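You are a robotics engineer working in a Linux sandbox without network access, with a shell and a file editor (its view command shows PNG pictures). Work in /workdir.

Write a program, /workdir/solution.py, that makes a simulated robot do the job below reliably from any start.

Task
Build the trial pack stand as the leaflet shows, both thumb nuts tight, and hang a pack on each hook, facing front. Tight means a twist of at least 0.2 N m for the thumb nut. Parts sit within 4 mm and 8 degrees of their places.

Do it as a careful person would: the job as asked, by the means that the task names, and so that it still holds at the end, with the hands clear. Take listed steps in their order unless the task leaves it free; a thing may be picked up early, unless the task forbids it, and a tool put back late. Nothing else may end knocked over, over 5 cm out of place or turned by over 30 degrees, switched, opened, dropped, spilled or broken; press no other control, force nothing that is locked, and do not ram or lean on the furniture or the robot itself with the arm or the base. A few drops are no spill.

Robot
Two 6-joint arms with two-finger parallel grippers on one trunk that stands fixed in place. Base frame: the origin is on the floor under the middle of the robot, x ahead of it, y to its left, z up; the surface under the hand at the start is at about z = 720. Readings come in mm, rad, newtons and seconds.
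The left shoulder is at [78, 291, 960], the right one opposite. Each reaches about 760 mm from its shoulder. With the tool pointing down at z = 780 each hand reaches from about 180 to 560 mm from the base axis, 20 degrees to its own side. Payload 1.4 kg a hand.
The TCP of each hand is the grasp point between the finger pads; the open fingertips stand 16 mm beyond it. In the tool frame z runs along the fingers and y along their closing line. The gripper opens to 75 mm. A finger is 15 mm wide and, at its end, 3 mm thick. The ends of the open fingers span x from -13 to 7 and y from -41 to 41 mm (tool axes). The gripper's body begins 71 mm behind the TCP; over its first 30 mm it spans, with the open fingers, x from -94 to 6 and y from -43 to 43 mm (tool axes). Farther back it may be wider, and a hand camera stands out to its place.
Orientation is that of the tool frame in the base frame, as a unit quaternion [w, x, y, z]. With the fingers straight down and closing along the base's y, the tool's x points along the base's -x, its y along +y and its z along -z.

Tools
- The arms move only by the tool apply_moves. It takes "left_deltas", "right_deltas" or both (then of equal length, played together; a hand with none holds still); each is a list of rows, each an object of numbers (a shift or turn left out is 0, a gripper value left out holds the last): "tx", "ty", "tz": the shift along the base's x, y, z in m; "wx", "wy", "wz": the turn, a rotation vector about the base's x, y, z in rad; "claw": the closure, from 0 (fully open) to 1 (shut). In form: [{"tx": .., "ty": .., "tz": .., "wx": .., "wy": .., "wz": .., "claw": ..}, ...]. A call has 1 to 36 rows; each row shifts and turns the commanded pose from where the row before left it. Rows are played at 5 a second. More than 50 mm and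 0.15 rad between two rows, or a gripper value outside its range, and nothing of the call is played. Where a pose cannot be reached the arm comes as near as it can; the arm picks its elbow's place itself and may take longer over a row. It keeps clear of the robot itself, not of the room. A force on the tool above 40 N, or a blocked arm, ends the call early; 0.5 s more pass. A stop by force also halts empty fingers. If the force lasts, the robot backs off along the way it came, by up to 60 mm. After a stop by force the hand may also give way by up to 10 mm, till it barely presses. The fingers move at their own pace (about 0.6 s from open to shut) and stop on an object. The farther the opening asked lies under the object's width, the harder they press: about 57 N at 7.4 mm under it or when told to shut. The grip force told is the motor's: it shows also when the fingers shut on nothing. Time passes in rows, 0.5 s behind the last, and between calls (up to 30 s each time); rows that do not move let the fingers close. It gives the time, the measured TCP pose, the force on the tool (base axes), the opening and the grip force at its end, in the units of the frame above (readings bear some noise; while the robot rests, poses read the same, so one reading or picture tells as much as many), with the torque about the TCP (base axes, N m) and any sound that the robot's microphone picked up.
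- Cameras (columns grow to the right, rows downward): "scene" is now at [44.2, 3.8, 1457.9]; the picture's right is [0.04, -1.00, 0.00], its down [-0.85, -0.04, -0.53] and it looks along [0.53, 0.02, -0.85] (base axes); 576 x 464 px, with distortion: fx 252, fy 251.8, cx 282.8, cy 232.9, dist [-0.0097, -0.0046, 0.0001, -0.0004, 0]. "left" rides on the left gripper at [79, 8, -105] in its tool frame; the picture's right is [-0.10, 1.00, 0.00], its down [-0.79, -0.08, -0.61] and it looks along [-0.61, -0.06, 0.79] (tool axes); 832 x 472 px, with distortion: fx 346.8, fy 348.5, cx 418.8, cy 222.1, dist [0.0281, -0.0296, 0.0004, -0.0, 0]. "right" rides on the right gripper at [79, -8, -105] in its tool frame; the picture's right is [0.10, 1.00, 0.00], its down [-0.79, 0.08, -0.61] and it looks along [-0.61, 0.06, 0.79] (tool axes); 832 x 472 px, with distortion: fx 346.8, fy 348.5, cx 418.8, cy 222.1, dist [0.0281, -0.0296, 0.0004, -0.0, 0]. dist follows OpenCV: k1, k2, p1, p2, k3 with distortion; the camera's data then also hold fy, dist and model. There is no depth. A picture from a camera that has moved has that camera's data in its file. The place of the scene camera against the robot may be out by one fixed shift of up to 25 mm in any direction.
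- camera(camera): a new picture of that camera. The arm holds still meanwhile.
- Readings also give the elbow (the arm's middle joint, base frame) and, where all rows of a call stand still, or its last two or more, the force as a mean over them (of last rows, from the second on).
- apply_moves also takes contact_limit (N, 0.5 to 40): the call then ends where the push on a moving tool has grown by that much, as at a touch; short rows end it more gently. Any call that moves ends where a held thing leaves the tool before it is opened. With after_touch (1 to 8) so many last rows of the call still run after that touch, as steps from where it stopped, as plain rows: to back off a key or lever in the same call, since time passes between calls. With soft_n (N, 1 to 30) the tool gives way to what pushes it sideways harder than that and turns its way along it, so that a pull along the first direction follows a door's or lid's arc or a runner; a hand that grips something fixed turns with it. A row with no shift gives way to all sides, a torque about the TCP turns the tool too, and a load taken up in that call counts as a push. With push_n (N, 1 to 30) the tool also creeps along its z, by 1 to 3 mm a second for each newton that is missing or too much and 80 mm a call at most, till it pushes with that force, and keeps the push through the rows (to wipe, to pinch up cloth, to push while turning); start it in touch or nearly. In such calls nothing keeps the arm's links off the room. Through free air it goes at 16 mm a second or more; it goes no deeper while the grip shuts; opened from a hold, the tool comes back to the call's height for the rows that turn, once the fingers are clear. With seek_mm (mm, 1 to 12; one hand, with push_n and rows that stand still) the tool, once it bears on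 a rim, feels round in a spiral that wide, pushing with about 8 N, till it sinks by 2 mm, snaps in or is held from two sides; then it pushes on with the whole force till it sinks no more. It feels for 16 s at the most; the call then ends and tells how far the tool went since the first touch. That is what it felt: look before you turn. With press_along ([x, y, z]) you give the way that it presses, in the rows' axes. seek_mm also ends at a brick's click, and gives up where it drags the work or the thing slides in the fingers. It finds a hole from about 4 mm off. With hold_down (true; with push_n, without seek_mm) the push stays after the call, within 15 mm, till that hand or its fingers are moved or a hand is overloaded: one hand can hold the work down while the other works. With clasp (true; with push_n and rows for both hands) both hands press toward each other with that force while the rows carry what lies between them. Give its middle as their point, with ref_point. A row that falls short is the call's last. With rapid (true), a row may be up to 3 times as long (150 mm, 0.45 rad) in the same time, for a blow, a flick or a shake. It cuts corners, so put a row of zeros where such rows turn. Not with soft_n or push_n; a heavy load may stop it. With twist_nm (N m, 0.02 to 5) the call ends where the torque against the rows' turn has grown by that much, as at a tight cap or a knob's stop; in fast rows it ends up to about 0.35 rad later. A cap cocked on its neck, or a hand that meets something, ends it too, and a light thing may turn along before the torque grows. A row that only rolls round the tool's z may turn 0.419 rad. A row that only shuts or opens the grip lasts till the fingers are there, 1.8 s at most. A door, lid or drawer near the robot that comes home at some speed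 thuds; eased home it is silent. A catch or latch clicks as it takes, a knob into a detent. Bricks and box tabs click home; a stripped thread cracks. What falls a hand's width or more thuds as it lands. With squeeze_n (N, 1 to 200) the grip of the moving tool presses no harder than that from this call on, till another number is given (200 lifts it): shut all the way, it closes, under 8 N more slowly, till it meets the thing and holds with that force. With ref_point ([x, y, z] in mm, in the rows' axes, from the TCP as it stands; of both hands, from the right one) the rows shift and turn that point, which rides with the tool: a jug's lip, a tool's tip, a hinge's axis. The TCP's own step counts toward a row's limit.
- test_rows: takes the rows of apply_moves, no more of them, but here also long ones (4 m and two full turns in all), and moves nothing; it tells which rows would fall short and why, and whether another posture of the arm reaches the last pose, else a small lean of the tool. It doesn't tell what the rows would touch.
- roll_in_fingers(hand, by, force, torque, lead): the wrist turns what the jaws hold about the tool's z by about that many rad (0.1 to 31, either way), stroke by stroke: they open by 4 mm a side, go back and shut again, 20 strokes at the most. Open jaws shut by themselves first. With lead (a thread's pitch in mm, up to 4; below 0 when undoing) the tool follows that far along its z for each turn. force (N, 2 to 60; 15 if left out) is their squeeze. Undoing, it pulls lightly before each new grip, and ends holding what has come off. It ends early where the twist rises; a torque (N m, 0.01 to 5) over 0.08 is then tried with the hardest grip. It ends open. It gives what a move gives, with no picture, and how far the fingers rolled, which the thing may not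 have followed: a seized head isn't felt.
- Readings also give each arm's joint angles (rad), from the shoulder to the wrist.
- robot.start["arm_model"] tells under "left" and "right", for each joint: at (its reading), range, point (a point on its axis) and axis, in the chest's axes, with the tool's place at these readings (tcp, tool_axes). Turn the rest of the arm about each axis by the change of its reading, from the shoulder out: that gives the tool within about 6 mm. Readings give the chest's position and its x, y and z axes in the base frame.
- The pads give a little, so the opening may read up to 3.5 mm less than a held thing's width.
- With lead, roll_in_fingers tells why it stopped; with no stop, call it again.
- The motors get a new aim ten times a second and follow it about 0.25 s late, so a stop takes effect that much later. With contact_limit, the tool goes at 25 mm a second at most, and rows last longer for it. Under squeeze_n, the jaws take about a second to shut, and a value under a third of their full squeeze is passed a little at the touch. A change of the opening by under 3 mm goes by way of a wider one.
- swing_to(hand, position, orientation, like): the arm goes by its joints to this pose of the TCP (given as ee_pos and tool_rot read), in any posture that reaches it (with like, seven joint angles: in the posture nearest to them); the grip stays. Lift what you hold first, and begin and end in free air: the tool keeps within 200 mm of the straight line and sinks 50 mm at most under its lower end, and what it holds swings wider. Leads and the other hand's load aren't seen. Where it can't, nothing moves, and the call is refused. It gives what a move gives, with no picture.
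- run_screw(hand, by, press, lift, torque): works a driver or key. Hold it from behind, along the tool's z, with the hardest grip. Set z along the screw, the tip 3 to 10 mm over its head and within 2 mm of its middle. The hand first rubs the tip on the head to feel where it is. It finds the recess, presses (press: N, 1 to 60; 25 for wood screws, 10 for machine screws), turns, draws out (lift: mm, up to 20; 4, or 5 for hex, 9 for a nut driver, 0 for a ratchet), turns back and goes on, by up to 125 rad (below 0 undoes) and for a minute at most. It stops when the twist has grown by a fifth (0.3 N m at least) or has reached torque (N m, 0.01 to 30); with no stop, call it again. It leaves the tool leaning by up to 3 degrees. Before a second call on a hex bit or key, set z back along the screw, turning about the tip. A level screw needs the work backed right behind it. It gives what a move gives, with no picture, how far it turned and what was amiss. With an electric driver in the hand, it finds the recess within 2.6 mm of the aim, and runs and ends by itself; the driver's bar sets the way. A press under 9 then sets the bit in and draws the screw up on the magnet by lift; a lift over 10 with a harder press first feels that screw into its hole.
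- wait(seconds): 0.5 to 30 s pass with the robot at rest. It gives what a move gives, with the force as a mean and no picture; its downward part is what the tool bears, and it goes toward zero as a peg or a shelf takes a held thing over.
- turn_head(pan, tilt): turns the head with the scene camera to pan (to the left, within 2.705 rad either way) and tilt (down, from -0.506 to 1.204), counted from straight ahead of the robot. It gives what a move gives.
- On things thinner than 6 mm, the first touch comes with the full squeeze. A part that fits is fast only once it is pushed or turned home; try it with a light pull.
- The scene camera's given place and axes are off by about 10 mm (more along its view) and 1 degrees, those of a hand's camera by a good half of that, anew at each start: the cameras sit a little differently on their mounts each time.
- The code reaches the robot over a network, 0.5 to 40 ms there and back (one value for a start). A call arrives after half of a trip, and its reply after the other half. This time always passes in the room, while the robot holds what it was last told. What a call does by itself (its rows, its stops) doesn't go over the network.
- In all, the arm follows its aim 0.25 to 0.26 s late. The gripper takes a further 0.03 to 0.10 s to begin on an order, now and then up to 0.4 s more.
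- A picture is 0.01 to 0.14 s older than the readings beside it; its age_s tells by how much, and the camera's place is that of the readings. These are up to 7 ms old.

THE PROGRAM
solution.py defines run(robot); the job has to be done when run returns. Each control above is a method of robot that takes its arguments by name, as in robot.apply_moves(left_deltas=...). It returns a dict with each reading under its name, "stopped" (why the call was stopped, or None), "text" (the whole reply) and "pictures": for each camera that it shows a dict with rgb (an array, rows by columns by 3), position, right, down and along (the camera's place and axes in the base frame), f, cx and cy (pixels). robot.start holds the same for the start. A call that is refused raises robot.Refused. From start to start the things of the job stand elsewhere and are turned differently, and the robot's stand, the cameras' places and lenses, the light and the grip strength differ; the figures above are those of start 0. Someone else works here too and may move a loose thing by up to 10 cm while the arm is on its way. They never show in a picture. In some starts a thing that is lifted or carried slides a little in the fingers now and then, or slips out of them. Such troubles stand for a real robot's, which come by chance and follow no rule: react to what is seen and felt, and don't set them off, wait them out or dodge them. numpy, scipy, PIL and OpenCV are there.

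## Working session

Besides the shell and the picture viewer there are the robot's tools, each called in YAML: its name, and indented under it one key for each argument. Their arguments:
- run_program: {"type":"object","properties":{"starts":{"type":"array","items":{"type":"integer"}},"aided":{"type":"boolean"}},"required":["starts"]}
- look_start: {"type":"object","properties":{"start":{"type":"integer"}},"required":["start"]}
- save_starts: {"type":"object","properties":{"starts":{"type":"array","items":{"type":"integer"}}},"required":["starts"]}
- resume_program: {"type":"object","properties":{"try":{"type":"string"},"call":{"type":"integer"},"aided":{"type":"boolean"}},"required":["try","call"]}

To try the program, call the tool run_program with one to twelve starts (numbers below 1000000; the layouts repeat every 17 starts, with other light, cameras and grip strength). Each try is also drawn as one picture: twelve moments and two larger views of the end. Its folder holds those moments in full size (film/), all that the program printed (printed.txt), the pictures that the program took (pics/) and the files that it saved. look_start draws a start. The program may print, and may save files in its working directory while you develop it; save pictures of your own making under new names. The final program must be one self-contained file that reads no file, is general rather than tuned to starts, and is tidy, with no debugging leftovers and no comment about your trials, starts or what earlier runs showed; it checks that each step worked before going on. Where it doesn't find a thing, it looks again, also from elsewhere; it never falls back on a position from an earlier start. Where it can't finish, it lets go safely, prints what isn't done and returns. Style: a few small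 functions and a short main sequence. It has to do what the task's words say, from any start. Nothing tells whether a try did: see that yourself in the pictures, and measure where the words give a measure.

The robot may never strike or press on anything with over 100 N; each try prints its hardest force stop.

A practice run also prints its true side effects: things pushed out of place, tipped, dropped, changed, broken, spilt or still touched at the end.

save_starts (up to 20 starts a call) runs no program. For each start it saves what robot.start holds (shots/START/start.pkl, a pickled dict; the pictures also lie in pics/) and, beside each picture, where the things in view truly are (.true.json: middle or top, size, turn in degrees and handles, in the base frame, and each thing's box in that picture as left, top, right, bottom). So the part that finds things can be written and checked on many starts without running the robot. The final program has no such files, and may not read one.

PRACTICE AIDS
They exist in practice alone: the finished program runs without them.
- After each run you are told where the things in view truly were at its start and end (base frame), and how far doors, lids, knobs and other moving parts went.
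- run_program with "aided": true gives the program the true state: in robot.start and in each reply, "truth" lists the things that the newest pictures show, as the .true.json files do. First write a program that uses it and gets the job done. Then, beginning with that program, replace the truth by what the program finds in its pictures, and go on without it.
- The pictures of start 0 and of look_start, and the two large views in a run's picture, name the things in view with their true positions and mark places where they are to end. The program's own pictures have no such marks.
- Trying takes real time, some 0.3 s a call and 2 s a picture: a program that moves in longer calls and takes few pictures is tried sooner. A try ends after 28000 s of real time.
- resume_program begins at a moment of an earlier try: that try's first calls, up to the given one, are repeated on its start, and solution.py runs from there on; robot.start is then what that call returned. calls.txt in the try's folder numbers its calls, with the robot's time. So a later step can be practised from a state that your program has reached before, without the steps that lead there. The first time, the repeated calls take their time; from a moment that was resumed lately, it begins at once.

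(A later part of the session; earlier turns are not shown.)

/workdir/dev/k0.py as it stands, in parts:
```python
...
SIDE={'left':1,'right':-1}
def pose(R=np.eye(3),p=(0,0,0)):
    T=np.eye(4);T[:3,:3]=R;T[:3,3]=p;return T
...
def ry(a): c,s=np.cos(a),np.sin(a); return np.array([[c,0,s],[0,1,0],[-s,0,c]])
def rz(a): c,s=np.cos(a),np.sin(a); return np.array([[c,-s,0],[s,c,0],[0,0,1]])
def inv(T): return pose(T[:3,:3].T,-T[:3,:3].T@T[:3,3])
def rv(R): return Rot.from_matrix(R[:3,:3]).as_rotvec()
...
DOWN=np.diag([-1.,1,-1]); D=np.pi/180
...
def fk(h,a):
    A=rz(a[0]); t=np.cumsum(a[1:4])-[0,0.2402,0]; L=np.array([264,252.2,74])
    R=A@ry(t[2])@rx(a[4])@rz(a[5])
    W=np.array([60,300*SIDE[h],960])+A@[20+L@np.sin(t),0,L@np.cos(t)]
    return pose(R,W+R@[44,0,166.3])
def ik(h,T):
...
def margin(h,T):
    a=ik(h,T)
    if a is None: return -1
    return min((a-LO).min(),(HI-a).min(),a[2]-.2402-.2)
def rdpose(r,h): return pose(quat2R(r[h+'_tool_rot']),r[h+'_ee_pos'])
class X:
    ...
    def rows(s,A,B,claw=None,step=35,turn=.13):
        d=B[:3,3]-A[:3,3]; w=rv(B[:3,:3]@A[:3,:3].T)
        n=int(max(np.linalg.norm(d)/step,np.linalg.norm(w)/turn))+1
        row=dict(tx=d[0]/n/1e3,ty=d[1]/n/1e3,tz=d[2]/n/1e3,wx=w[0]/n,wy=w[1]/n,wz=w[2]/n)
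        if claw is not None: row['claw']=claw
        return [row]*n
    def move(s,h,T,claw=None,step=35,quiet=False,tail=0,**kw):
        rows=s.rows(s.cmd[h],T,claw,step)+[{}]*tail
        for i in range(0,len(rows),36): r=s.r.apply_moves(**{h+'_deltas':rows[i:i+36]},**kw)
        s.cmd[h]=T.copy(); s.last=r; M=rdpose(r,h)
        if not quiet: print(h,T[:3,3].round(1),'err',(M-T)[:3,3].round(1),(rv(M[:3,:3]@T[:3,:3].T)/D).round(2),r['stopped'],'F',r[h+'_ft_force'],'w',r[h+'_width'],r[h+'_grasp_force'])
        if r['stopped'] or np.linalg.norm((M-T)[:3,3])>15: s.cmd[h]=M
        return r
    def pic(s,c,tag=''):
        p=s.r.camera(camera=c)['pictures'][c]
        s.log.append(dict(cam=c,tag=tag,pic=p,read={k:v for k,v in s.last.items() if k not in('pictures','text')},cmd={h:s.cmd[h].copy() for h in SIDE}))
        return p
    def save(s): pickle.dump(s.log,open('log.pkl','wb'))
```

View /tmp/a.png

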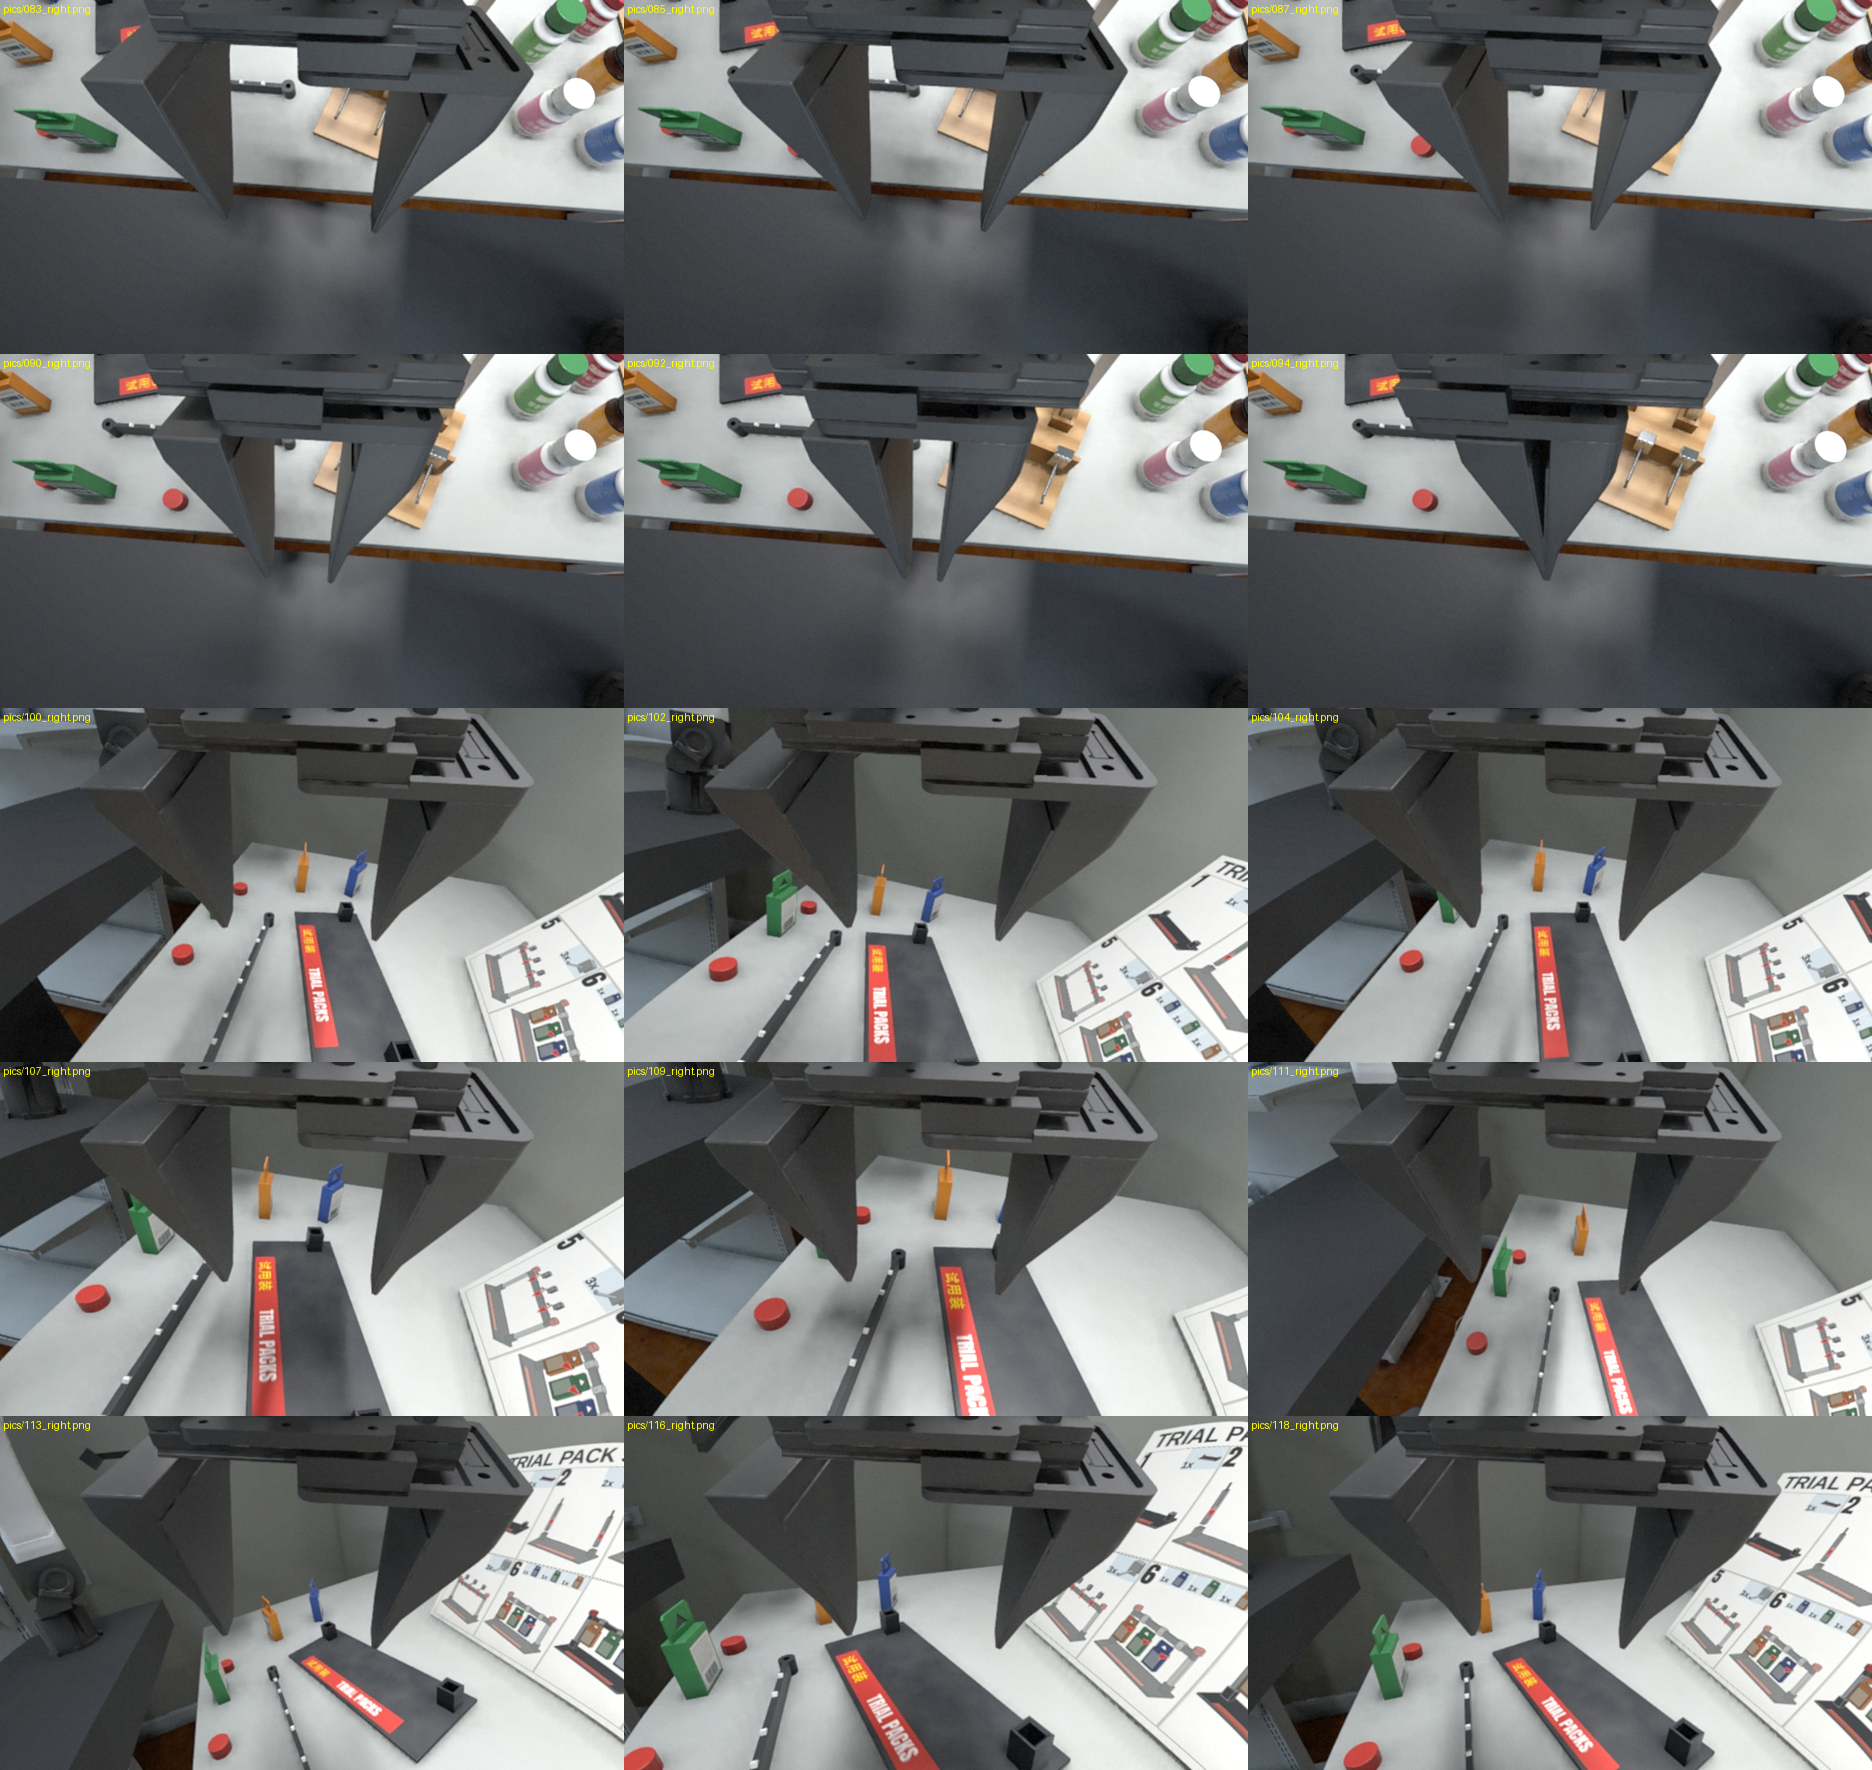

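```bash
cd /workdir; cat > dev/v0.py <<'E'
from k0 import *
from scipy.spatial import ConvexHull
def apply(T,X): return np.asarray(X,float)@T[:3,:3].T+T[:3,3]
def twist(x): return pose(Rot.from_rotvec(x[3:6]).as_matrix(),x[:3])
def untwist(T): return np.r_[T[:3,3],rv(T)]
def rect(x0,x1,y0,y1): return np.array([[x0,y0],[x1,y0],[x1,y1],[x0,y1]],float)
def disc(r,x=0,y=0,n=24):
    a=np.arange(n)*2*np.pi/n; return np.c_[x+r*np.cos(a),y+r*np.sin(a)]
class Shape:
    def __init__(s,step=4.):
        s.step=step;s.solids=[];s.corners=[];s.rows=[]
    def edge(s,a,b,n1,n2,smooth=False,step=None):
        L=np.linalg.norm(b-a);k=max(1,int(L/(step or s.step)+.37))
        for t in (np.arange(k)+.5)/k: s.rows.append(np.r_[a+t*(b-a),(b-a)/L,n1,n2,smooth])
    def loop(s,xy,z,T=np.eye(4),step=None):
        P=apply(T,np.c_[xy,np.full(len(xy),z)])
        for a,b in zip(P,np.roll(P,-1,0)): s.edge(a,b,T[:3,2],T[:3,2],step=step)
    def prism(s,xy,z0,z1,T=np.eye(4),ends=(1,1),sides=True,step=None):
        n=len(xy);A=apply(T,np.c_[xy,np.full(n,z0)]);B=apply(T,np.c_[xy,np.full(n,z1)]);up=T[:3,2]
        N=np.cross(np.roll(A,-1,0)-A,up);N/=np.linalg.norm(N,axis=1)[:,None]
        s.solids.append(np.vstack([np.c_[N,-(N*A).sum(1)],np.r_[up,-up@B[0]],np.r_[-up,up@A[0]]]));s.corners.append(np.vstack([A,B]))
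        for i in range(n):
            j=(i+1)%n
            if ends[0]: s.edge(A[i],A[j],N[i],-up,step=step)
            if ends[1]: s.edge(B[i],B[j],N[i],up,step=step)
            if sides: s.edge(A[j],B[j],N[i],N[j],N[i]@N[j]>.8,step=step)
    def hull(s,P):
        s.solids.append(np.unique(ConvexHull(P).equations.round(5),axis=0));s.corners.append(np.array(P,float))
    def done(s):
        E=np.array(s.rows).reshape(-1,13);s.P,s.T,s.N1,s.N2,s.smooth=E[:,:3],E[:,3:6],E[:,6:9],E[:,9:12],E[:,12]>0
        s.planes=np.vstack(s.solids);s.first=np.cumsum([0]+[len(p) for p in s.solids[:-1]])
        return s
    def hides(s,eye,X,grow=-.2):
        a=s.planes[:,:3]@eye+s.planes[:,3]-grow;d=(X-eye)@s.planes[:,:3].T
        t=-a/np.where(np.abs(d)<1e-9,1e-9,d)
        enter=np.maximum.reduceat(np.where(d<0,t,0),s.first,1);leave=np.minimum.reduceat(np.where(d>=0,t,1),s.first,1)
        return (enter<leave).any(1)
    def facing(s,eye):
        v=eye-s.P;v/=np.linalg.norm(v,axis=1)[:,None];a=(v*s.N1).sum(1);b=(v*s.N2).sum(1)
        i=np.flatnonzero(np.where(s.smooth,a*b<0,(a>.03)|(b>.03)))
        return i[~s.hides(eye,s.P[i])]
class View:
    def __init__(s,pic):
        s.rgb=pic['rgb'];s.img=cv2.GaussianBlur(pic['rgb'].astype(np.float32),(0,0),.6)
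        s.f=np.array([pic['f'],pic['fy']]);s.c=np.array([pic['cx'],pic['cy']]);s.dist=np.array(pic['dist'],float)
        U,_,V=np.linalg.svd(np.c_[pic['right'],pic['down'],pic['along']])
        s.told=pose(U@V,pic['position']);s.T=s.told.copy();s.h,s.w=s.rgb.shape[:2];s.mask=None
    def project(s,X):
        u=X[...,:2]/np.maximum(X[...,2:],1);r=np.minimum((u*u).sum(-1,keepdims=True),2.2);k=s.dist
        x,y=u[...,:1],u[...,1:]
        u=u*(1+k[0]*r+k[1]*r*r)+np.concatenate([2*k[2]*x*y+k[3]*(r+2*x*x),k[2]*(r+2*y*y)+2*k[3]*x*y],-1)
        return u*s.f+s.c
    def rays(s,uv):
        uv=np.asarray(uv,float);X=np.concatenate([(uv-s.c)/s.f,np.ones(uv.shape[:-1]+(1,))],-1)
        for _ in range(5): X[...,:2]+=(uv-s.project(X))/s.f
        return X
    def on_plane(s,uv,z):
        d=s.rays(uv)@s.T[:3,:3].T;return s.T[:3,3]+d*((z-s.T[2,3])/d[...,2:])
    def sample(s,uv):
        m=uv.reshape(len(uv),-1,2).astype(np.float32)
        return cv2.remap(s.img,m,None,cv2.INTER_LINEAR,borderMode=cv2.BORDER_REPLICATE).reshape(uv.shape[:-1]+(3,))
def visible(view,shape,C,others=()):
    i=shape.facing(inv(C)[:3,3]);X=apply(C,shape.P[i]);uv=view.project(X)
    ok=(X[:,2]>20)&(uv>4).all(1)&(uv<[view.w-5,view.h-5]).all(1)
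    if view.mask is not None: ok[ok]=view.mask[uv[ok,1].astype(int),uv[ok,0].astype(int)]==0
    for o,Co in others:
        if ok.any(): B=inv(Co);ok[ok]=~o.hides(B[:3,3],apply(B,X[ok]))
    return i[ok]
def match(view,shape,C,i,reach):
    X=apply(C,shape.P[i]);uv=view.project(X);t=view.project(X+.1*shape.T[i]@C[:3,:3].T)-uv
    t/=np.linalg.norm(t,axis=1)[:,None]+1e-9;n=t[:,::-1]*[-1,1]
    R=int(reach)+2;o=np.arange(-R,R+1)
    pr=view.sample(uv[:,None,None]+o[None,:,None,None]*n[:,None,None]+np.arange(-2,3)[None,None,:,None]*t[:,None,None]).mean(2)
    g=np.linalg.norm(pr[:,2:]-pr[:,:-2],axis=2)/np.sqrt(3)
    m=g[:,1:-1];peak=(m>g[:,:-2])&(m>=g[:,2:])
    st=m*m/(m*m+8**2)
    sc=peak*st*np.exp(-.5*(o[2:-2]/(.7*reach))**2)
    k=sc.argmax(1);r=np.arange(len(k));a,b,c=g[r,k],g[r,k+1],g[r,k+2]
    off=o[2:-2][k]+np.clip(.5*(a-c)/np.minimum(a-2*b+c,-1e-6),-.5,.5)
    return uv+n*off[:,None],n,(st*peak)[r,k]
def fit(pairs,sigma,reaches=(12,8,5,3,2),x=None):
    """pairs(x)-> list of (view,shape,C,others)"""
    sigma=np.array(sigma,float);x=np.zeros(len(sigma)) if x is None else x.copy()
    for reach in reaches:
        M=[]
        for v,s,C,oth in pairs(x):
            i=visible(v,s,C,oth);M.append((i,)+match(v,s,C,i,reach) if len(i) else (i,np.zeros((0,2)),np.zeros((0,2)),np.zeros(0)))
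        w0=np.concatenate([m[3] for m in M])
        def res(x): return np.concatenate([((v.project(apply(C,s.P[m[0]]))-m[1])*m[2]).sum(1) for (v,s,C,_),m in zip(pairs(x),M)])
        r0=res(x);J=np.stack([(res(x+np.eye(len(x))[k]*sigma[k]*1e-3)-r0)/1e-3 for k in range(len(x))],1)
        z=x/sigma;d=np.zeros(len(x))
        for it in range(8):
            r=r0+J@d;c=max(.5,reach*.5*.8**it);w=w0/(1+(r/c)**2)**2/max(1.5,c*2)**2
            H=J.T@(J*w[:,None]);d=d-np.linalg.solve(H+np.eye(len(x)),J.T@(w*r)+z+d)
        x=x+d*sigma
    r=r0+J@d
    return x,dict(H=H/np.outer(sigma,sigma),score=(w0*np.exp(-.5*r**2)).sum()/max(len(r),1),n=len(r),rms=np.sqrt((w*r*r).sum()/max(w.sum(),1e-9)))
def draw(view,items,scale=2,crop=None,gamma=.7):
    a=view.rgb.astype(float);im=(255*np.clip(a/np.percentile(a,99.5),0,1)**gamma).astype(np.uint8)
    im=cv2.resize(im,None,fx=scale,fy=scale,interpolation=cv2.INTER_CUBIC)
    for s,C,oth in items:
        i=visible(view,s,C,oth)
        for p in (view.project(apply(C,s.P[i]))+.5)*scale-.5: cv2.circle(im,(int(p[0]*16),int(p[1]*16)),14,(0,255,0),-1,cv2.LINE_AA,4)
    if crop is not None: im=im[max(0,int(crop[1]*scale)):int(crop[3]*scale),max(0,int(crop[0]*scale)):int(crop[2]*scale)]
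    return im[::-1,::-1] if view.w==832 else im
def sheet(ims,cols,name='/tmp/a.png'):
    h=max(i.shape[0] for i in ims);w=max(i.shape[1] for i in ims);W=np.zeros((h*((len(ims)+cols-1)//cols),w*cols,3),np.uint8)
    for k,i in enumerate(ims):
        W[k//cols*h:k//cols*h+i.shape[0],k%cols*w:k%cols*w+i.shape[1]]=i
        cv2.putText(W,str(k),(k%cols*w+3,k//cols*h+14),0,.5,(255,255,0),1)
    cv2.imwrite(name,W[...,::-1])
def zoom(rgb,x0,y0,x1,y1,sc,gamma=.7,grid=20):
    a=rgb.astype(float);im=(255*np.clip(a/np.percentile(a,99.5),0,1)**gamma).astype(np.uint8)[y0:y1,x0:x1]
    im=cv2.resize(im,None,fx=sc,fy=sc,interpolation=cv2.INTER_CUBIC)
    for x in range(-(-x0//grid)*grid,x1,grid):
        X=int((x-x0+.5)*sc);cv2.putText(im,str(x),(X-12,12),0,.4,(255,255,0),1)
        for y in range(-(-y0//grid)*grid,y1,grid): cv2.drawMarker(im,(X,int((y-y0+.5)*sc)),(0,255,255),cv2.MARKER_CROSS,3)
    for y in range(-(-y0//grid)*grid,y1,grid): cv2.putText(im,str(y),(0,int((y-y0+.5)*sc)+4),0,.4,(255,255,0),1)
    return im
np.set_printoptions(precision=2,suppress=True,linewidth=200)
E
cd dev; python3 -c "
from v0 import *
L=pickle.load(open('../runs/004_start8/log.pkl','rb'))
sheet([zoom(L[44]['pic']['rgb'],200,0,520,260,4)],1)
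"
```

```text
(no output)
```

View /tmp/a.png

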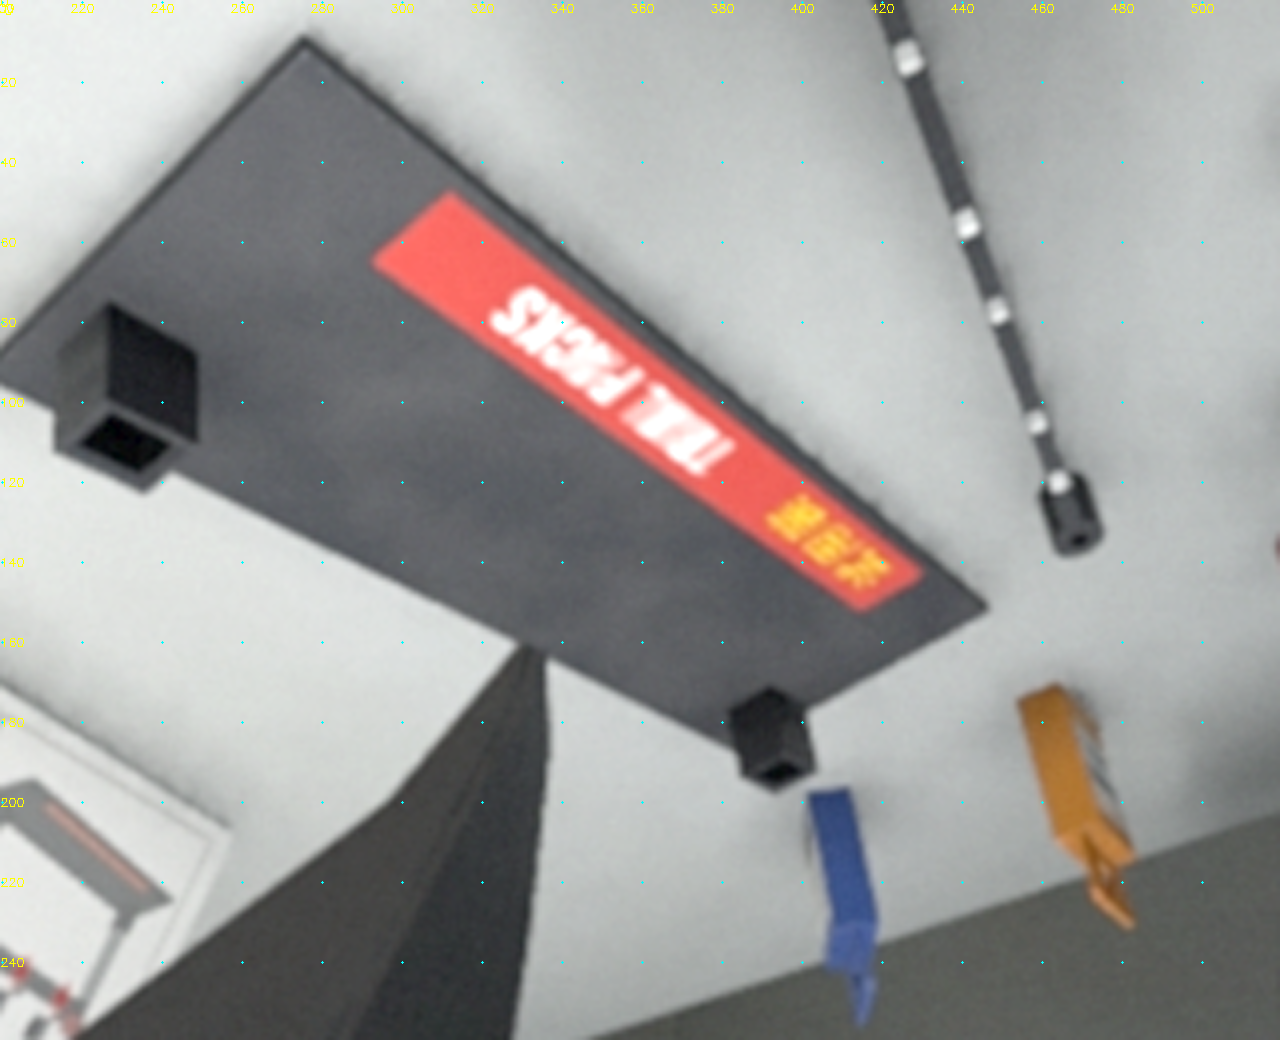

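```bash
cd /workdir/dev; python3 -c "
from v0 import *
from scipy.optimize import least_squares
L=pickle.load(open('../runs/004_start8/log.pkl','rb'))
v=View(L[44]['pic']);B=pose(rz(-76*D),[457,142,720])
C0=inv(v.told)@B
X=np.array([[140,-60,0],[-140,-60,2],[140,60,5]]);U=np.array([[275.5,8.5],[446.5,150],[197,93.5]])
f=lambda x:np.r_[(v.project(apply(twist(x)@C0,X))-U).ravel(),x[:3]/10,x[3:]/.05]
r=least_squares(f,np.zeros(6));print(r.x[:3],r.x[3:]/D,r.fun)
v.T=inv(twist(r.x)@C0)
print(v.on_plane([[312,47],[292,64.5],[415,152.5],[430,143],[227,75],[248.5,88]],5))
print(v.on_plane([[227,98.5],[249,110],[235,122.5],[213,112],[227,102],[242,110],[233,118],[218.5,111],[393,197.5],[403.5,191.5],[394,190]],38))
"
```

```text
[ 1.51 -0.31  2.17] [-0.82  0.54 -0.27] [-0.    0.07  0.08 -0.02 -0.06 -0.07  0.15 -0.03  0.22 -0.29  0.19 -0.09]
[[ 100.58  -56.21    5.  ]
 [ 100.75  -28.81    5.  ]
 [-104.61  -27.23    5.  ]
 [-102.79  -53.93    5.  ]
 [ 132.93   21.46    5.  ]
 [ 111.57   22.2     5.  ]]
[[ 134.94   16.36   38.  ]
 [ 114.64   16.44   38.  ]
 [ 114.39   39.28   38.  ]
 [ 134.74   39.15   38.  ]
 [ 132.82   20.11   38.  ]
 [ 118.86   20.48   38.  ]
 [ 118.82   34.97   38.  ]
 [ 132.15   34.93   38.  ]
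 [-130.62   39.84   38.  ]
 [-129.14   18.59   38.  ]
 [-113.73   24.66   38.  ]]
```

```bash
cd /workdir/dev; cat > geo.py <<'E'
from v0 import *
def static_mask(pics):
    A=np.stack([p['rgb'].mean(2) for p in pics]); m=(np.percentile(A,90,axis=0)<.42*np.percentile(A,97)).astype(np.uint8)
    n,lab=cv2.connectedComponents(m); m=(lab==lab[460,416]).astype(np.uint8)
    return cv2.dilate(m,np.ones((9,9),np.uint8))
def crude_mask(h):
    m=np.zeros((472,832),np.uint8)
    P=np.array([[325,145],[350,145],[350,400],[400,400],[400,355],[485,355],[495,140],[530,140],[700,280],[770,370],[700,472],[140,472],[110,370],[290,170]])
    if h=='right': P=np.array([[838-x,y] for x,y in P]);P[:,1]+=0
    cv2.fillPoly(m,[P],1);return m
def geo_fit(obs,build,p0,free,reaches=(4,3,2,2),sig=(30,30,30,.2,.2,.2)):
    """obs: list of [view,C,others]; every view has its own pose"""
    p=dict(p0)
    for reach in reaches:
        s=build(**p);sp=[build(**{**p,k:p[k]+1e-3}) for k in free]
        Hg=np.eye(len(free))/25;bg=np.zeros(len(free));keep=[]
        for o in obs:
            v,C,oth=o;i=visible(v,s,C,oth)
            if len(i)<10: keep.append(None);continue
            q,n,w0=match(v,s,C,i,reach)
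            res=lambda s,C:((v.project(apply(C,s.P[i]))-q)*n).sum(1)
            r=res(s,C);Jp=np.stack([(res(s,C@twist(np.eye(6)[k]*1e-4))-r)/1e-4 for k in range(6)],1)
            Jg=np.stack([(res(t,C)-r)/1e-3 for t in sp],1);w=w0/(1+(r/(reach/2))**2)**2
            A=np.linalg.inv(Jp.T@(Jp*w[:,None])+np.diag(1/np.square(sig)));Bm=Jp.T@(Jg*w[:,None]);b=Jp.T@(w*r)
            Hg+=Jg.T@(Jg*w[:,None])-Bm.T@A@Bm;bg+=Jg.T@(w*r)-Bm.T@A@b;keep.append((A,Bm,b,np.sqrt((w*r*r).sum()/w.sum())))
        d=-np.linalg.solve(Hg,bg)
        for k,e in zip(free,d): p[k]+=e
        for o,kp in zip(obs,keep):
            if kp: o[1]=o[1]@twist(-kp[0]@(kp[2]+kp[1]@d))
    sd=np.sqrt(np.diag(np.linalg.inv(Hg)))
    print(' '.join(f'{k}={p[k]:.2f}({e:.2f})' for k,e in zip(free,sd)),'rms',np.mean([k[3] for k in keep if k]).round(2))
    return p
def base(t=6,sx=122,sy=30,so=10.5,si=7.5,sh=38,lx=100,l0=-55,l1=-28,lz=0,hx=140,hy=60):
    s=Shape(5.3)
    s.prism(rect(-hx,hx,-hy,hy),0,t)
    s.loop(rect(-lx,lx,l0,l1),t+lz+.01)
    for x in(-sx,sx):
        s.prism(rect(x-so,x+so,sy-so,sy+so),t,sh,step=3.1);s.loop(rect(x-si,x+si,sy-si,sy+si),sh+.01,step=3.1)
    return s.done()
def multi(v,s,C,others=(),tries=30,sig=(6,6,6,.03,.03,.03),seed=0):
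    rng=np.random.default_rng(seed);out=[];sig=np.array(sig)
    for k in range(tries):
        x,info=fit(lambda x:[(v,s,twist(x)@C,others)],sig*2,(14,8,4,2),x=rng.normal(size=6)*sig*(k>0))
        out.append((info['score']*info['n'],twist(x)@C,info))
        if info['score']>.6: break
    return max(out,key=lambda o:o[0])[1:]
E
cat > g1.py <<'E'
from geo import *
import time
s=base();obs=[];meta=[]
for run,B in (('004_start8',pose(rz(-76*D),[457,142,720])),('004_start1',pose(rz(-96*D),[441,55,720]))):
    L=pickle.load(open(f'../runs/{run}/log.pkl','rb'))
    for h in SIDE:
        ls=[l for l in L if l['cam']==h and l['tag']=='base'];m=crude_mask(h)
        for l in ls:
            v=View(l['pic']);v.mask=m;t=time.time();C0=inv(v.told)@B
            C,info=multi(v,s,C0)
            obs.append([v,C,()]);meta.append((run,h,l['read'],B,info))
print(np.array([m[4]['score'] for m in meta]))
p=geo_fit(obs,base,dict(t=6,sx=122,sy=30,so=10.5,si=7.5,sh=38,lx=100,l0=-55,l1=-28,lz=0,hx=140,hy=60),['t','sx','sy','so','si','sh','lx','l0','l1','lz','hy'],(4,4,3,3,2,2,2))
s=base(**p)
sheet([draw(o[0],[(s,o[1],())],1.3,(150,0,680,300)) for o in obs[3::11]],3)
pickle.dump([(o[1],o[0].told)+m for o,m in zip(obs,meta)],open('g1.pkl','wb'))
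E
time python3 g1.py
```

```text
[0.68 0.69 0.69 0.62 0.71 0.75 0.66 0.66 0.76 0.8  0.46 0.81 0.75 0.68 0.79 0.73 0.76 0.72 0.79 0.67 0.78 0.74 0.78 0.7  0.89 0.74 0.77 0.77 0.74 0.8  0.82 0.63 0.61 0.62 0.67 0.65 0.7  0.6  0.7
 0.68 0.67 0.72 0.75 0.68 0.71 0.8  0.7  0.7  0.65 0.67 0.68 0.63 0.39 0.71 0.6  0.75 0.51 0.72 0.69 0.67 0.67 0.57 0.61 0.58 0.72 0.57 0.74 0.67 0.49 0.77 0.71 0.36 0.74 0.75 0.81 0.82 0.78 0.86
 0.71 0.71 0.78 0.73 0.63 0.71 0.69 0.7  0.75 0.85 0.77 0.68 0.71 0.66 0.68 0.78 0.73 0.68]
t=4.65(0.06) sx=122.32(0.03) sy=30.53(0.04) so=10.61(0.01) si=8.69(0.04) sh=34.81(0.07) lx=100.52(0.05) l0=-54.92(0.04) l1=-28.51(0.04) lz=0.79(0.05) hy=59.60(0.04) rms 0.28
real	0m13.626s
user	0m12.996s
sys	0m0.777s
```

View /tmp/a.png

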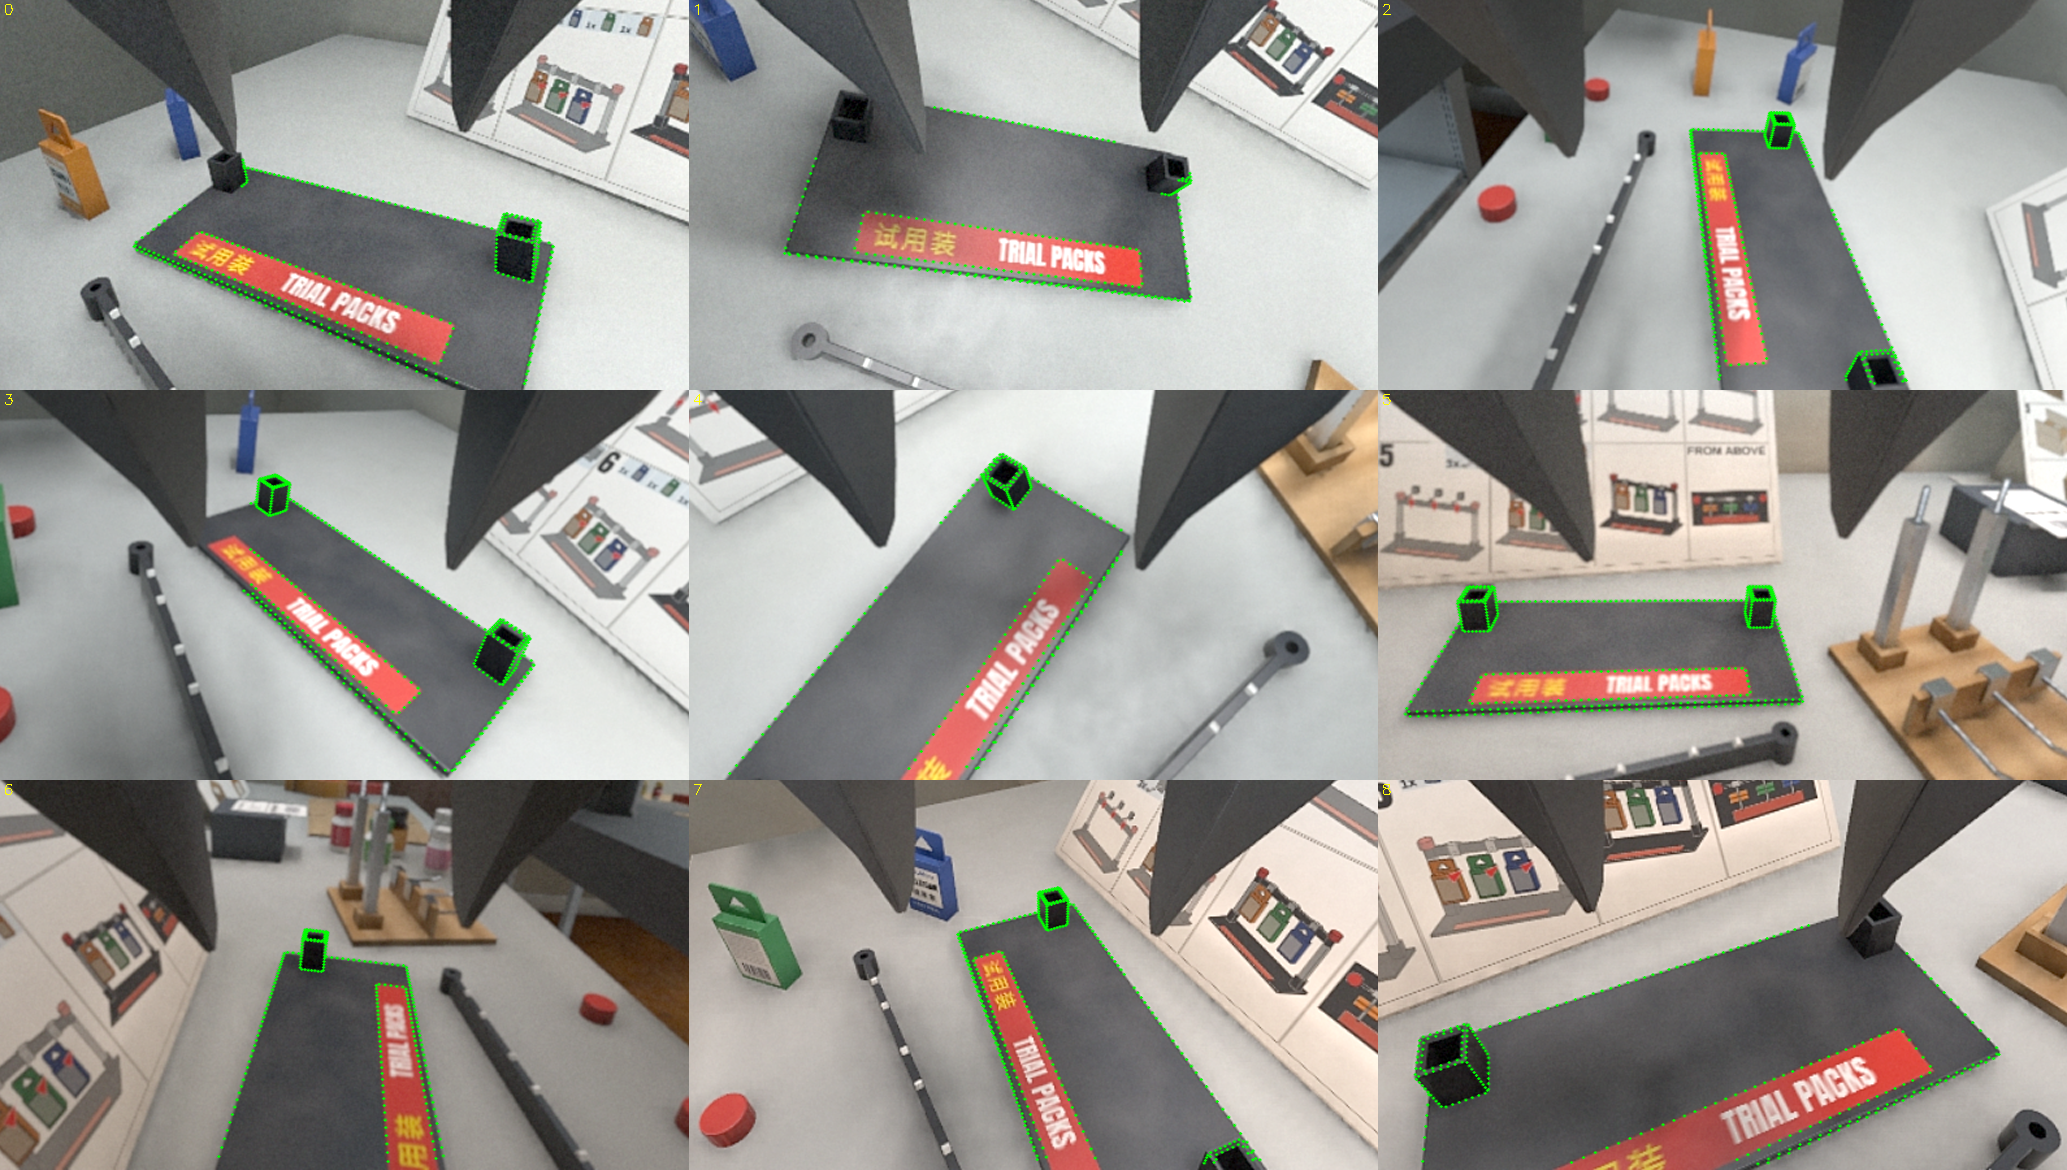

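```bash
cd /workdir/dev; cat > g2.py <<'E'
from geo import *
from scipy.optimize import least_squares
G=pickle.load(open('g1.pkl','rb'))
def grav(a):
    t=np.cumsum(a[1:4])-[0,0.2402,0];s=np.sin(t);ph=t[2]
    z=np.sin(ph)*np.cos(a[4])
    return np.array([0,s[0]*.264*2.6+s[1]*.252*1.6+s[2]*.074*1.0+z*.06,s[1]*.252*1.6+s[2]*.074+z*.06,s[2]*.074+z*.06,np.cos(ph)*np.sin(a[4])*.06,0])*9.81
for run in('004_start8','004_start1'):
  for h in SIDE:
    g=[e for e in G if e[2]==run and e[3]==h and e[6]['score']>.55]
    A=[ik(h,rdpose(e[4],h)) for e in g];B=g[0][5]
    M=np.mean([untwist(inv(rdpose(e[4],h))@e[1]) for e in g],0);M=twist(M)
    raw=np.array([np.r_[(B@inv(e[0]))[:3,3]-e[1][:3,3],rv((B@inv(e[0]))[:3,:3]@e[1][:3,:3].T)/D] for e in g])
    print(run,h,len(g),'raw mean',raw.mean(0),'sd',raw.std(0))
    Hs=[np.linalg.cholesky(np.linalg.inv(np.linalg.inv(e[6]['H'])*.25+np.diag([.2**2]*3+[1e-3**2]*3))).T for e in g]
    for mode in(0,1):
      def f(x,show=False):
        r=[]
        for e,a,Hh in zip(g,A,Hs):
            T=fk(h,a+x[:6]+mode*x[15:21]*grav(a))@M@twist(x[6:12]);Bx=B@twist([x[12],x[13],0,0,0,x[14]])
            d=untwist(e[0]@inv(inv(T)@Bx))
            r.append(np.r_[(e[0]-inv(T)@Bx)[:3,3],d[3:]/D] if show else Hh@d)
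        if show: return np.array(r)
        return np.r_[np.ravel(r),x[:6]/.04,x[6:9]/5,x[9:12]/.01,x[12:14]/.5,x[14]/.005,x[15:]/.05]
      r=least_squares(f,np.zeros(21),loss='soft_l1',x_scale='jac');x=r.x
      print('  off',x[:6]/D,'cam',x[6:9],x[9:12]/D,'k deg/Nm',x[15:]/D,'cost',round(r.cost),'res',f(x,1).std(0))
E
python3 g2.py
```

```text
004_start8 left 23 raw mean [-0.06  6.3   0.29  1.79  2.1  -1.27] sd [6.41 6.51 3.59 1.29 0.6  0.26]
  off [-0.59  0.09  1.4   1.28 -0.37  0.93] cam [  0.51  -1.55 -11.64] [-0.51  0.62  0.48] k deg/Nm [0. 0. 0. 0. 0. 0.] cost 177 res [0.98 0.86 1.32 0.36 0.25 0.21]
  off [-0.39  0.27 -0.53  2.09 -0.37  1.07] cam [ 0.93 -4.42 -9.01] [-0.67  0.56  0.44] k deg/Nm [-0.    0.01  0.17  0.85  0.54  0.  ] cost 148 res [0.77 0.89 1.13 0.38 0.26 0.2 ]
004_start8 right 24 raw mean [10.59 -2.02 -3.67 -1.28  1.41  0.21] sd [1.87 4.76 2.38 0.32 0.19 0.14]
  off [-0.56  1.4  -0.59  1.25 -0.38 -0.52] cam [-4.71  5.59  3.18] [-0.06 -0.08  0.02] k deg/Nm [0. 0. 0. 0. 0. 0.] cost 104 res [0.69 1.02 0.93 0.21 0.16 0.13]
  off [-0.6   2.01 -0.37  1.6  -0.32 -0.4 ] cam [-4.91  3.74  5.18] [-0.23 -0.06  0.05] k deg/Nm [-0.   -0.06 -0.21  0.67  1.31  0.  ] cost 73 res [0.57 0.61 0.77 0.2  0.13 0.14]
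004_start1 left 20 raw mean [ 8.47  7.94 -4.33  1.5   0.8  -5.44] sd [6.8  6.24 2.08 1.42 1.33 0.37]
  off [0.3  0.72 0.14 0.94 0.68 5.59] cam [-1.1   3.01  2.38] [0.03 0.17 0.41] k deg/Nm [0. 0. 0. 0. 0. 0.] cost 104 res [0.7  0.85 0.93 0.32 0.2  0.2 ]
  off [ 0.37  1.14 -2.05  1.34  0.68  5.79] cam [-0.74  1.35  3.86] [-0.11  0.13  0.34] k deg/Nm [-0.   -0.04  0.38  0.27  0.54  0.  ] cost 79 res [0.66 0.43 0.86 0.32 0.25 0.22]
004_start1 right 24 raw mean [-0.57  3.39 -6.12 -0.37 -0.12 -2.14] sd [3.66 3.04 4.18 0.43 0.52 0.13]
  off [ 0.12  0.76  0.15 -0.88  0.83  1.84] cam [ 0.45 -0.63  0.84] [ 0.   -0.16 -0.02] k deg/Nm [0. 0. 0. 0. 0. 0.] cost 127 res [0.46 0.85 4.12 0.29 0.18 0.22]
  off [ 0.11  0.86  1.55 -0.78  0.83  1.83] cam [ 0.48 -1.5   1.54] [-0.05 -0.17 -0.03] k deg/Nm [ 0.   -0.01 -0.39  0.5   0.22  0.  ] cost 125 res [0.47 0.86 4.07 0.31 0.19 0.21]
```

```bash
cd /workdir; cat > dev/x1.py <<'E'
def apply(T,X): return np.asarray(X,float)@T[:3,:3].T+T[:3,3]
GP=np.array([[x,y,z] for x in(-13,7) for y in(-41,41) for z in(16,-10)]+[[x,y,z] for x in(-94,-44,6) for y in(-75,-25,25,75) for z in(-65,-100)]+[[x,y,-35] for x in(-50,7) for y in(-55,55)]+[[x,y,z] for x in(60,105) for y in(-30,30) for z in(-90,-130)]+[[x,y,z] for x in(-80,-8) for y in(-36,36) for z in(-140,-200)],float)
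def clear(T,things):
    P=apply(T,GP);d=P[:,2].min()-720
    for t in things:
        if 'size' not in t: continue
        Q=np.abs(apply(inv(pose(rz(t['yaw']*D),t['centre'])),P))-np.array(t['size'])/2
        d=min(d,np.linalg.norm(np.maximum(Q,0),axis=1).min())
    return d
def things_of(robot):
    return robot.start['truth']
def look(x,h,c,az,el,dist,things,tag,up=975,u=-.36):
    for dd in (0,15,30,50):
      for daz in (0,15,-15,30,-30):
        a=np.arcsin(u);pitch=(90-el)*D+a
        R=rz((az+daz)*D)@ry(-pitch)@DOWN
        p=c-R@np.array([np.sin(a),0,np.cos(a)])*(dist+dd)-R@[79,0,-105];T=pose(R,p);U=pose(R,[p[0],p[1],max(p[2],925)])
        if margin(h,T)>.05 and margin(h,U)>.02 and clear(T,things)>22 and clear(U,things)>22:
            V=x.cmd[h].copy();V[2,3]=max(V[2,3],925);x.move(h,V,quiet=True)
            a0,a1=ik(h,V),ik(h,U);rows=[];P=V
            n=int(np.abs(a1-a0).max()/.09)+1
            for t in np.arange(1,n+1)/n:
                Q=fk(h,a0+(a1-a0)*t);rows+=x.rows(P,Q,step=49,turn=.149);P=Q
            for i in range(0,len(rows),36): x.r.apply_moves(**{h+'_deltas':rows[i:i+36]})
            x.cmd[h]=U;r=x.move(h,T,quiet=True,tail=1)
            if r['stopped']: print(tag,r['stopped'])
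            x.pic(h,tag);return True
    print('no view',tag,az,el)
def rise(x,h):
    V=x.cmd[h].copy();V[2,3]=max(V[2,3],925);x.move(h,V,quiet=True)
E
cat dev/k0.py dev/x1.py > solution.py; cat >> solution.py <<'E'
def run(robot):
    x=X(robot);th=things_of(robot)+[dict(name='leaflet',centre=[790,0,853],size=[420,193,265],yaw=-90)]
    G=lambda n:[np.array(t['centre']) for t in th if n in t['name']]
    park={h:pose(rz(SIDE[h]*.3)@DOWN,[250,400*SIDE[h],990]) for h in SIDE}
    for h in SIDE: x.move(h,park[h],quiet=True)
    for h in SIDE:
        x.move(h,pose(DOWN,[300,-50,940]),quiet=True)
        x.move(h,pose(ry(.15)@DOWN,[300,-50,790]),quiet=True)
        for cl in (0,.2,.4,.6,.8,1):
            x.move(h,x.cmd[h],claw=cl,tail=4,quiet=True); x.pic(h,'fingers')
        x.move(h,pose(DOWN,[300,-50,940]),claw=0,quiet=True)
        x.move(h,park[h],quiet=True)
    h='right'
    hk=sorted(G('hook'),key=lambda c:c[1])
    for c,az,el,d in[(hk[1],-10,40,170),(hk[1],-10,65,170),(hk[2],40,40,150),(hk[0],75,35,150),(hk[0],75,60,150),(hk[2],-60,40,150),(hk[2],-100,40,150),(hk[1],20,25,170)]: look(x,h,c+[15,0,0],az,el,d,th,'hook')
    for c in G('post'):
        for az,el,dz in[(0,25,50),(40,20,20),(-30,25,0)]: look(x,h,c+[0,0,dz],az,el,190,th,'post')
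    c=G('nut')[0] if G('nut')[0][1]<G('nut')[1][1] else G('nut')[1]
    for az,el in[(0,60),(40,35),(80,75)]: look(x,h,c,az,el,160,th,'nut')
    b=G('crossbar')[0]
    for dy,az,el in[(-110,0,35),(-110,60,40),(-110,20,70),(-70,90,50)]: look(x,h,b+[0,dy,0],az,el,160,th,'bar')
    look(x,h,np.array([530,-30,740]),30,35,170,th,'base');look(x,h,np.array([530,-30,740]),60,40,170,th,'base')
    rise(x,h);x.move(h,park[h],quiet=True)
    h='left'
    for dy,az,el,d in[(0,0,40,200),(0,-20,70,200),(-30,-30,30,170)]: look(x,h,b+[0,dy,0],az,el,d,th,'bar')
    for az,el in[(0,30),(-40,45),(-20,70)]: look(x,h,np.array([600,190,745]),az,el,170,th,'base')
    for n in('vitamin d','melatonin','probiotic'):
        for az,el in[(0,30),(50,40),(-60,40)]: look(x,h,G(n)[0]+[0,0,15],az,el,190,th,n)
    rise(x,h);x.move(h,park[h],quiet=True)
    x.move('right',pose(DOWN,[330,-80,940]),quiet=True)
    x.move('left',pose(rz(-1.5)@ry(-1.1)@DOWN,[330,150,1060]),quiet=True)
    for yaw in(0,.8,1.57,2.4):
        x.move('right',pose(rz(yaw)@DOWN,[330,-80,940]),quiet=True);x.pic('left','other')
    x.pic('scene')
    x.save()
E
```

```text
(no output)
```

run_program:
  starts: [13]
  aided: true

```text
start 13: the program ran to its end; ended at 247 s after 181 calls; force stops 0; side effects: none; picture: runs/005_start13/film.png
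truly, at the start (base frame, mm): stand base middle [553.0, 88.0, 739.0], turned -114.0 degrees; stand post middle [651.0, -196.0, 809.0], turned -104.0 degrees; stand post middle [632.0, -274.0, 809.0], turned -104.0 degrees; crossbar middle [397.0, 107.0, 731.0], turned -92.0 degrees; display hook middle [563.0, -163.0, 755.0], turned -104.0 degrees; vitamin d pack middle [507.0, 368.0, 767.0], turned -83.0 degrees; display hook middle [551.0, -213.0, 755.0], turned -104.0 degrees; probiotic pack middle [305.0, 268.0, 767.0], turned -114.0 degrees; display hook middle [538.0, -264.0, 755.0], turned -104.0 degrees; melatonin pack middle [354.0, 247.0, 767.0], turned -79.0 degrees; thumb nut middle [306.0, 36.0, 728.0], turned 60.0 degrees; thumb nut middle [297.0, -110.0, 728.0], turned 154.0 degrees; magnesium bottle middle [325.0, -475.0, 764.0], turned -80.0 degrees; biotin bottle middle [355.0, -390.0, 758.0], turned -105.0 degrees; turmeric bottle middle [415.0, -475.0, 763.0], turned -65.0 degrees; ginkgo bottle middle [455.0, -390.0, 761.0], turned -90.0 degrees
truly, at the end (base frame, mm): stand base middle [553.0, 88.0, 739.0], turned -114.0 degrees; stand post middle [651.0, -196.0, 809.0], turned -104.0 degrees; stand post middle [632.0, -274.0, 809.0], turned -104.0 degrees; crossbar middle [397.0, 107.0, 731.0], turned -92.0 degrees; display hook middle [563.0, -163.0, 755.0], turned -104.0 degrees; vitamin d pack middle [507.0, 368.0, 767.0], turned -83.0 degrees; display hook middle [551.0, -213.0, 755.0], turned -104.0 degrees; probiotic pack middle [305.0, 268.0, 767.0], turned -114.0 degrees; display hook middle [538.0, -264.0, 755.0], turned -104.0 degrees; melatonin pack middle [354.0, 247.0, 767.0], turned -79.0 degrees; thumb nut middle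 [306.0, 36.0, 728.0], turned 60.0 degrees; thumb nut middle [297.0, -110.0, 728.0], turned 154.0 degrees; parts holder middle [583.0, -221.0, 742.0], turned -104.0 degrees; biotin bottle middle [355.0, -390.0, 758.0], turned -105.0 degrees; ginkgo bottle middle [455.0, -390.0, 761.0], turned -90.0 degrees; magnesium bottle middle [325.0, -475.0, 764.0], turned -80.0 degrees
no view hook -10 65
no view hook 75 60
no view hook -100 40
no view bar 20 70
no view base -20 70
```

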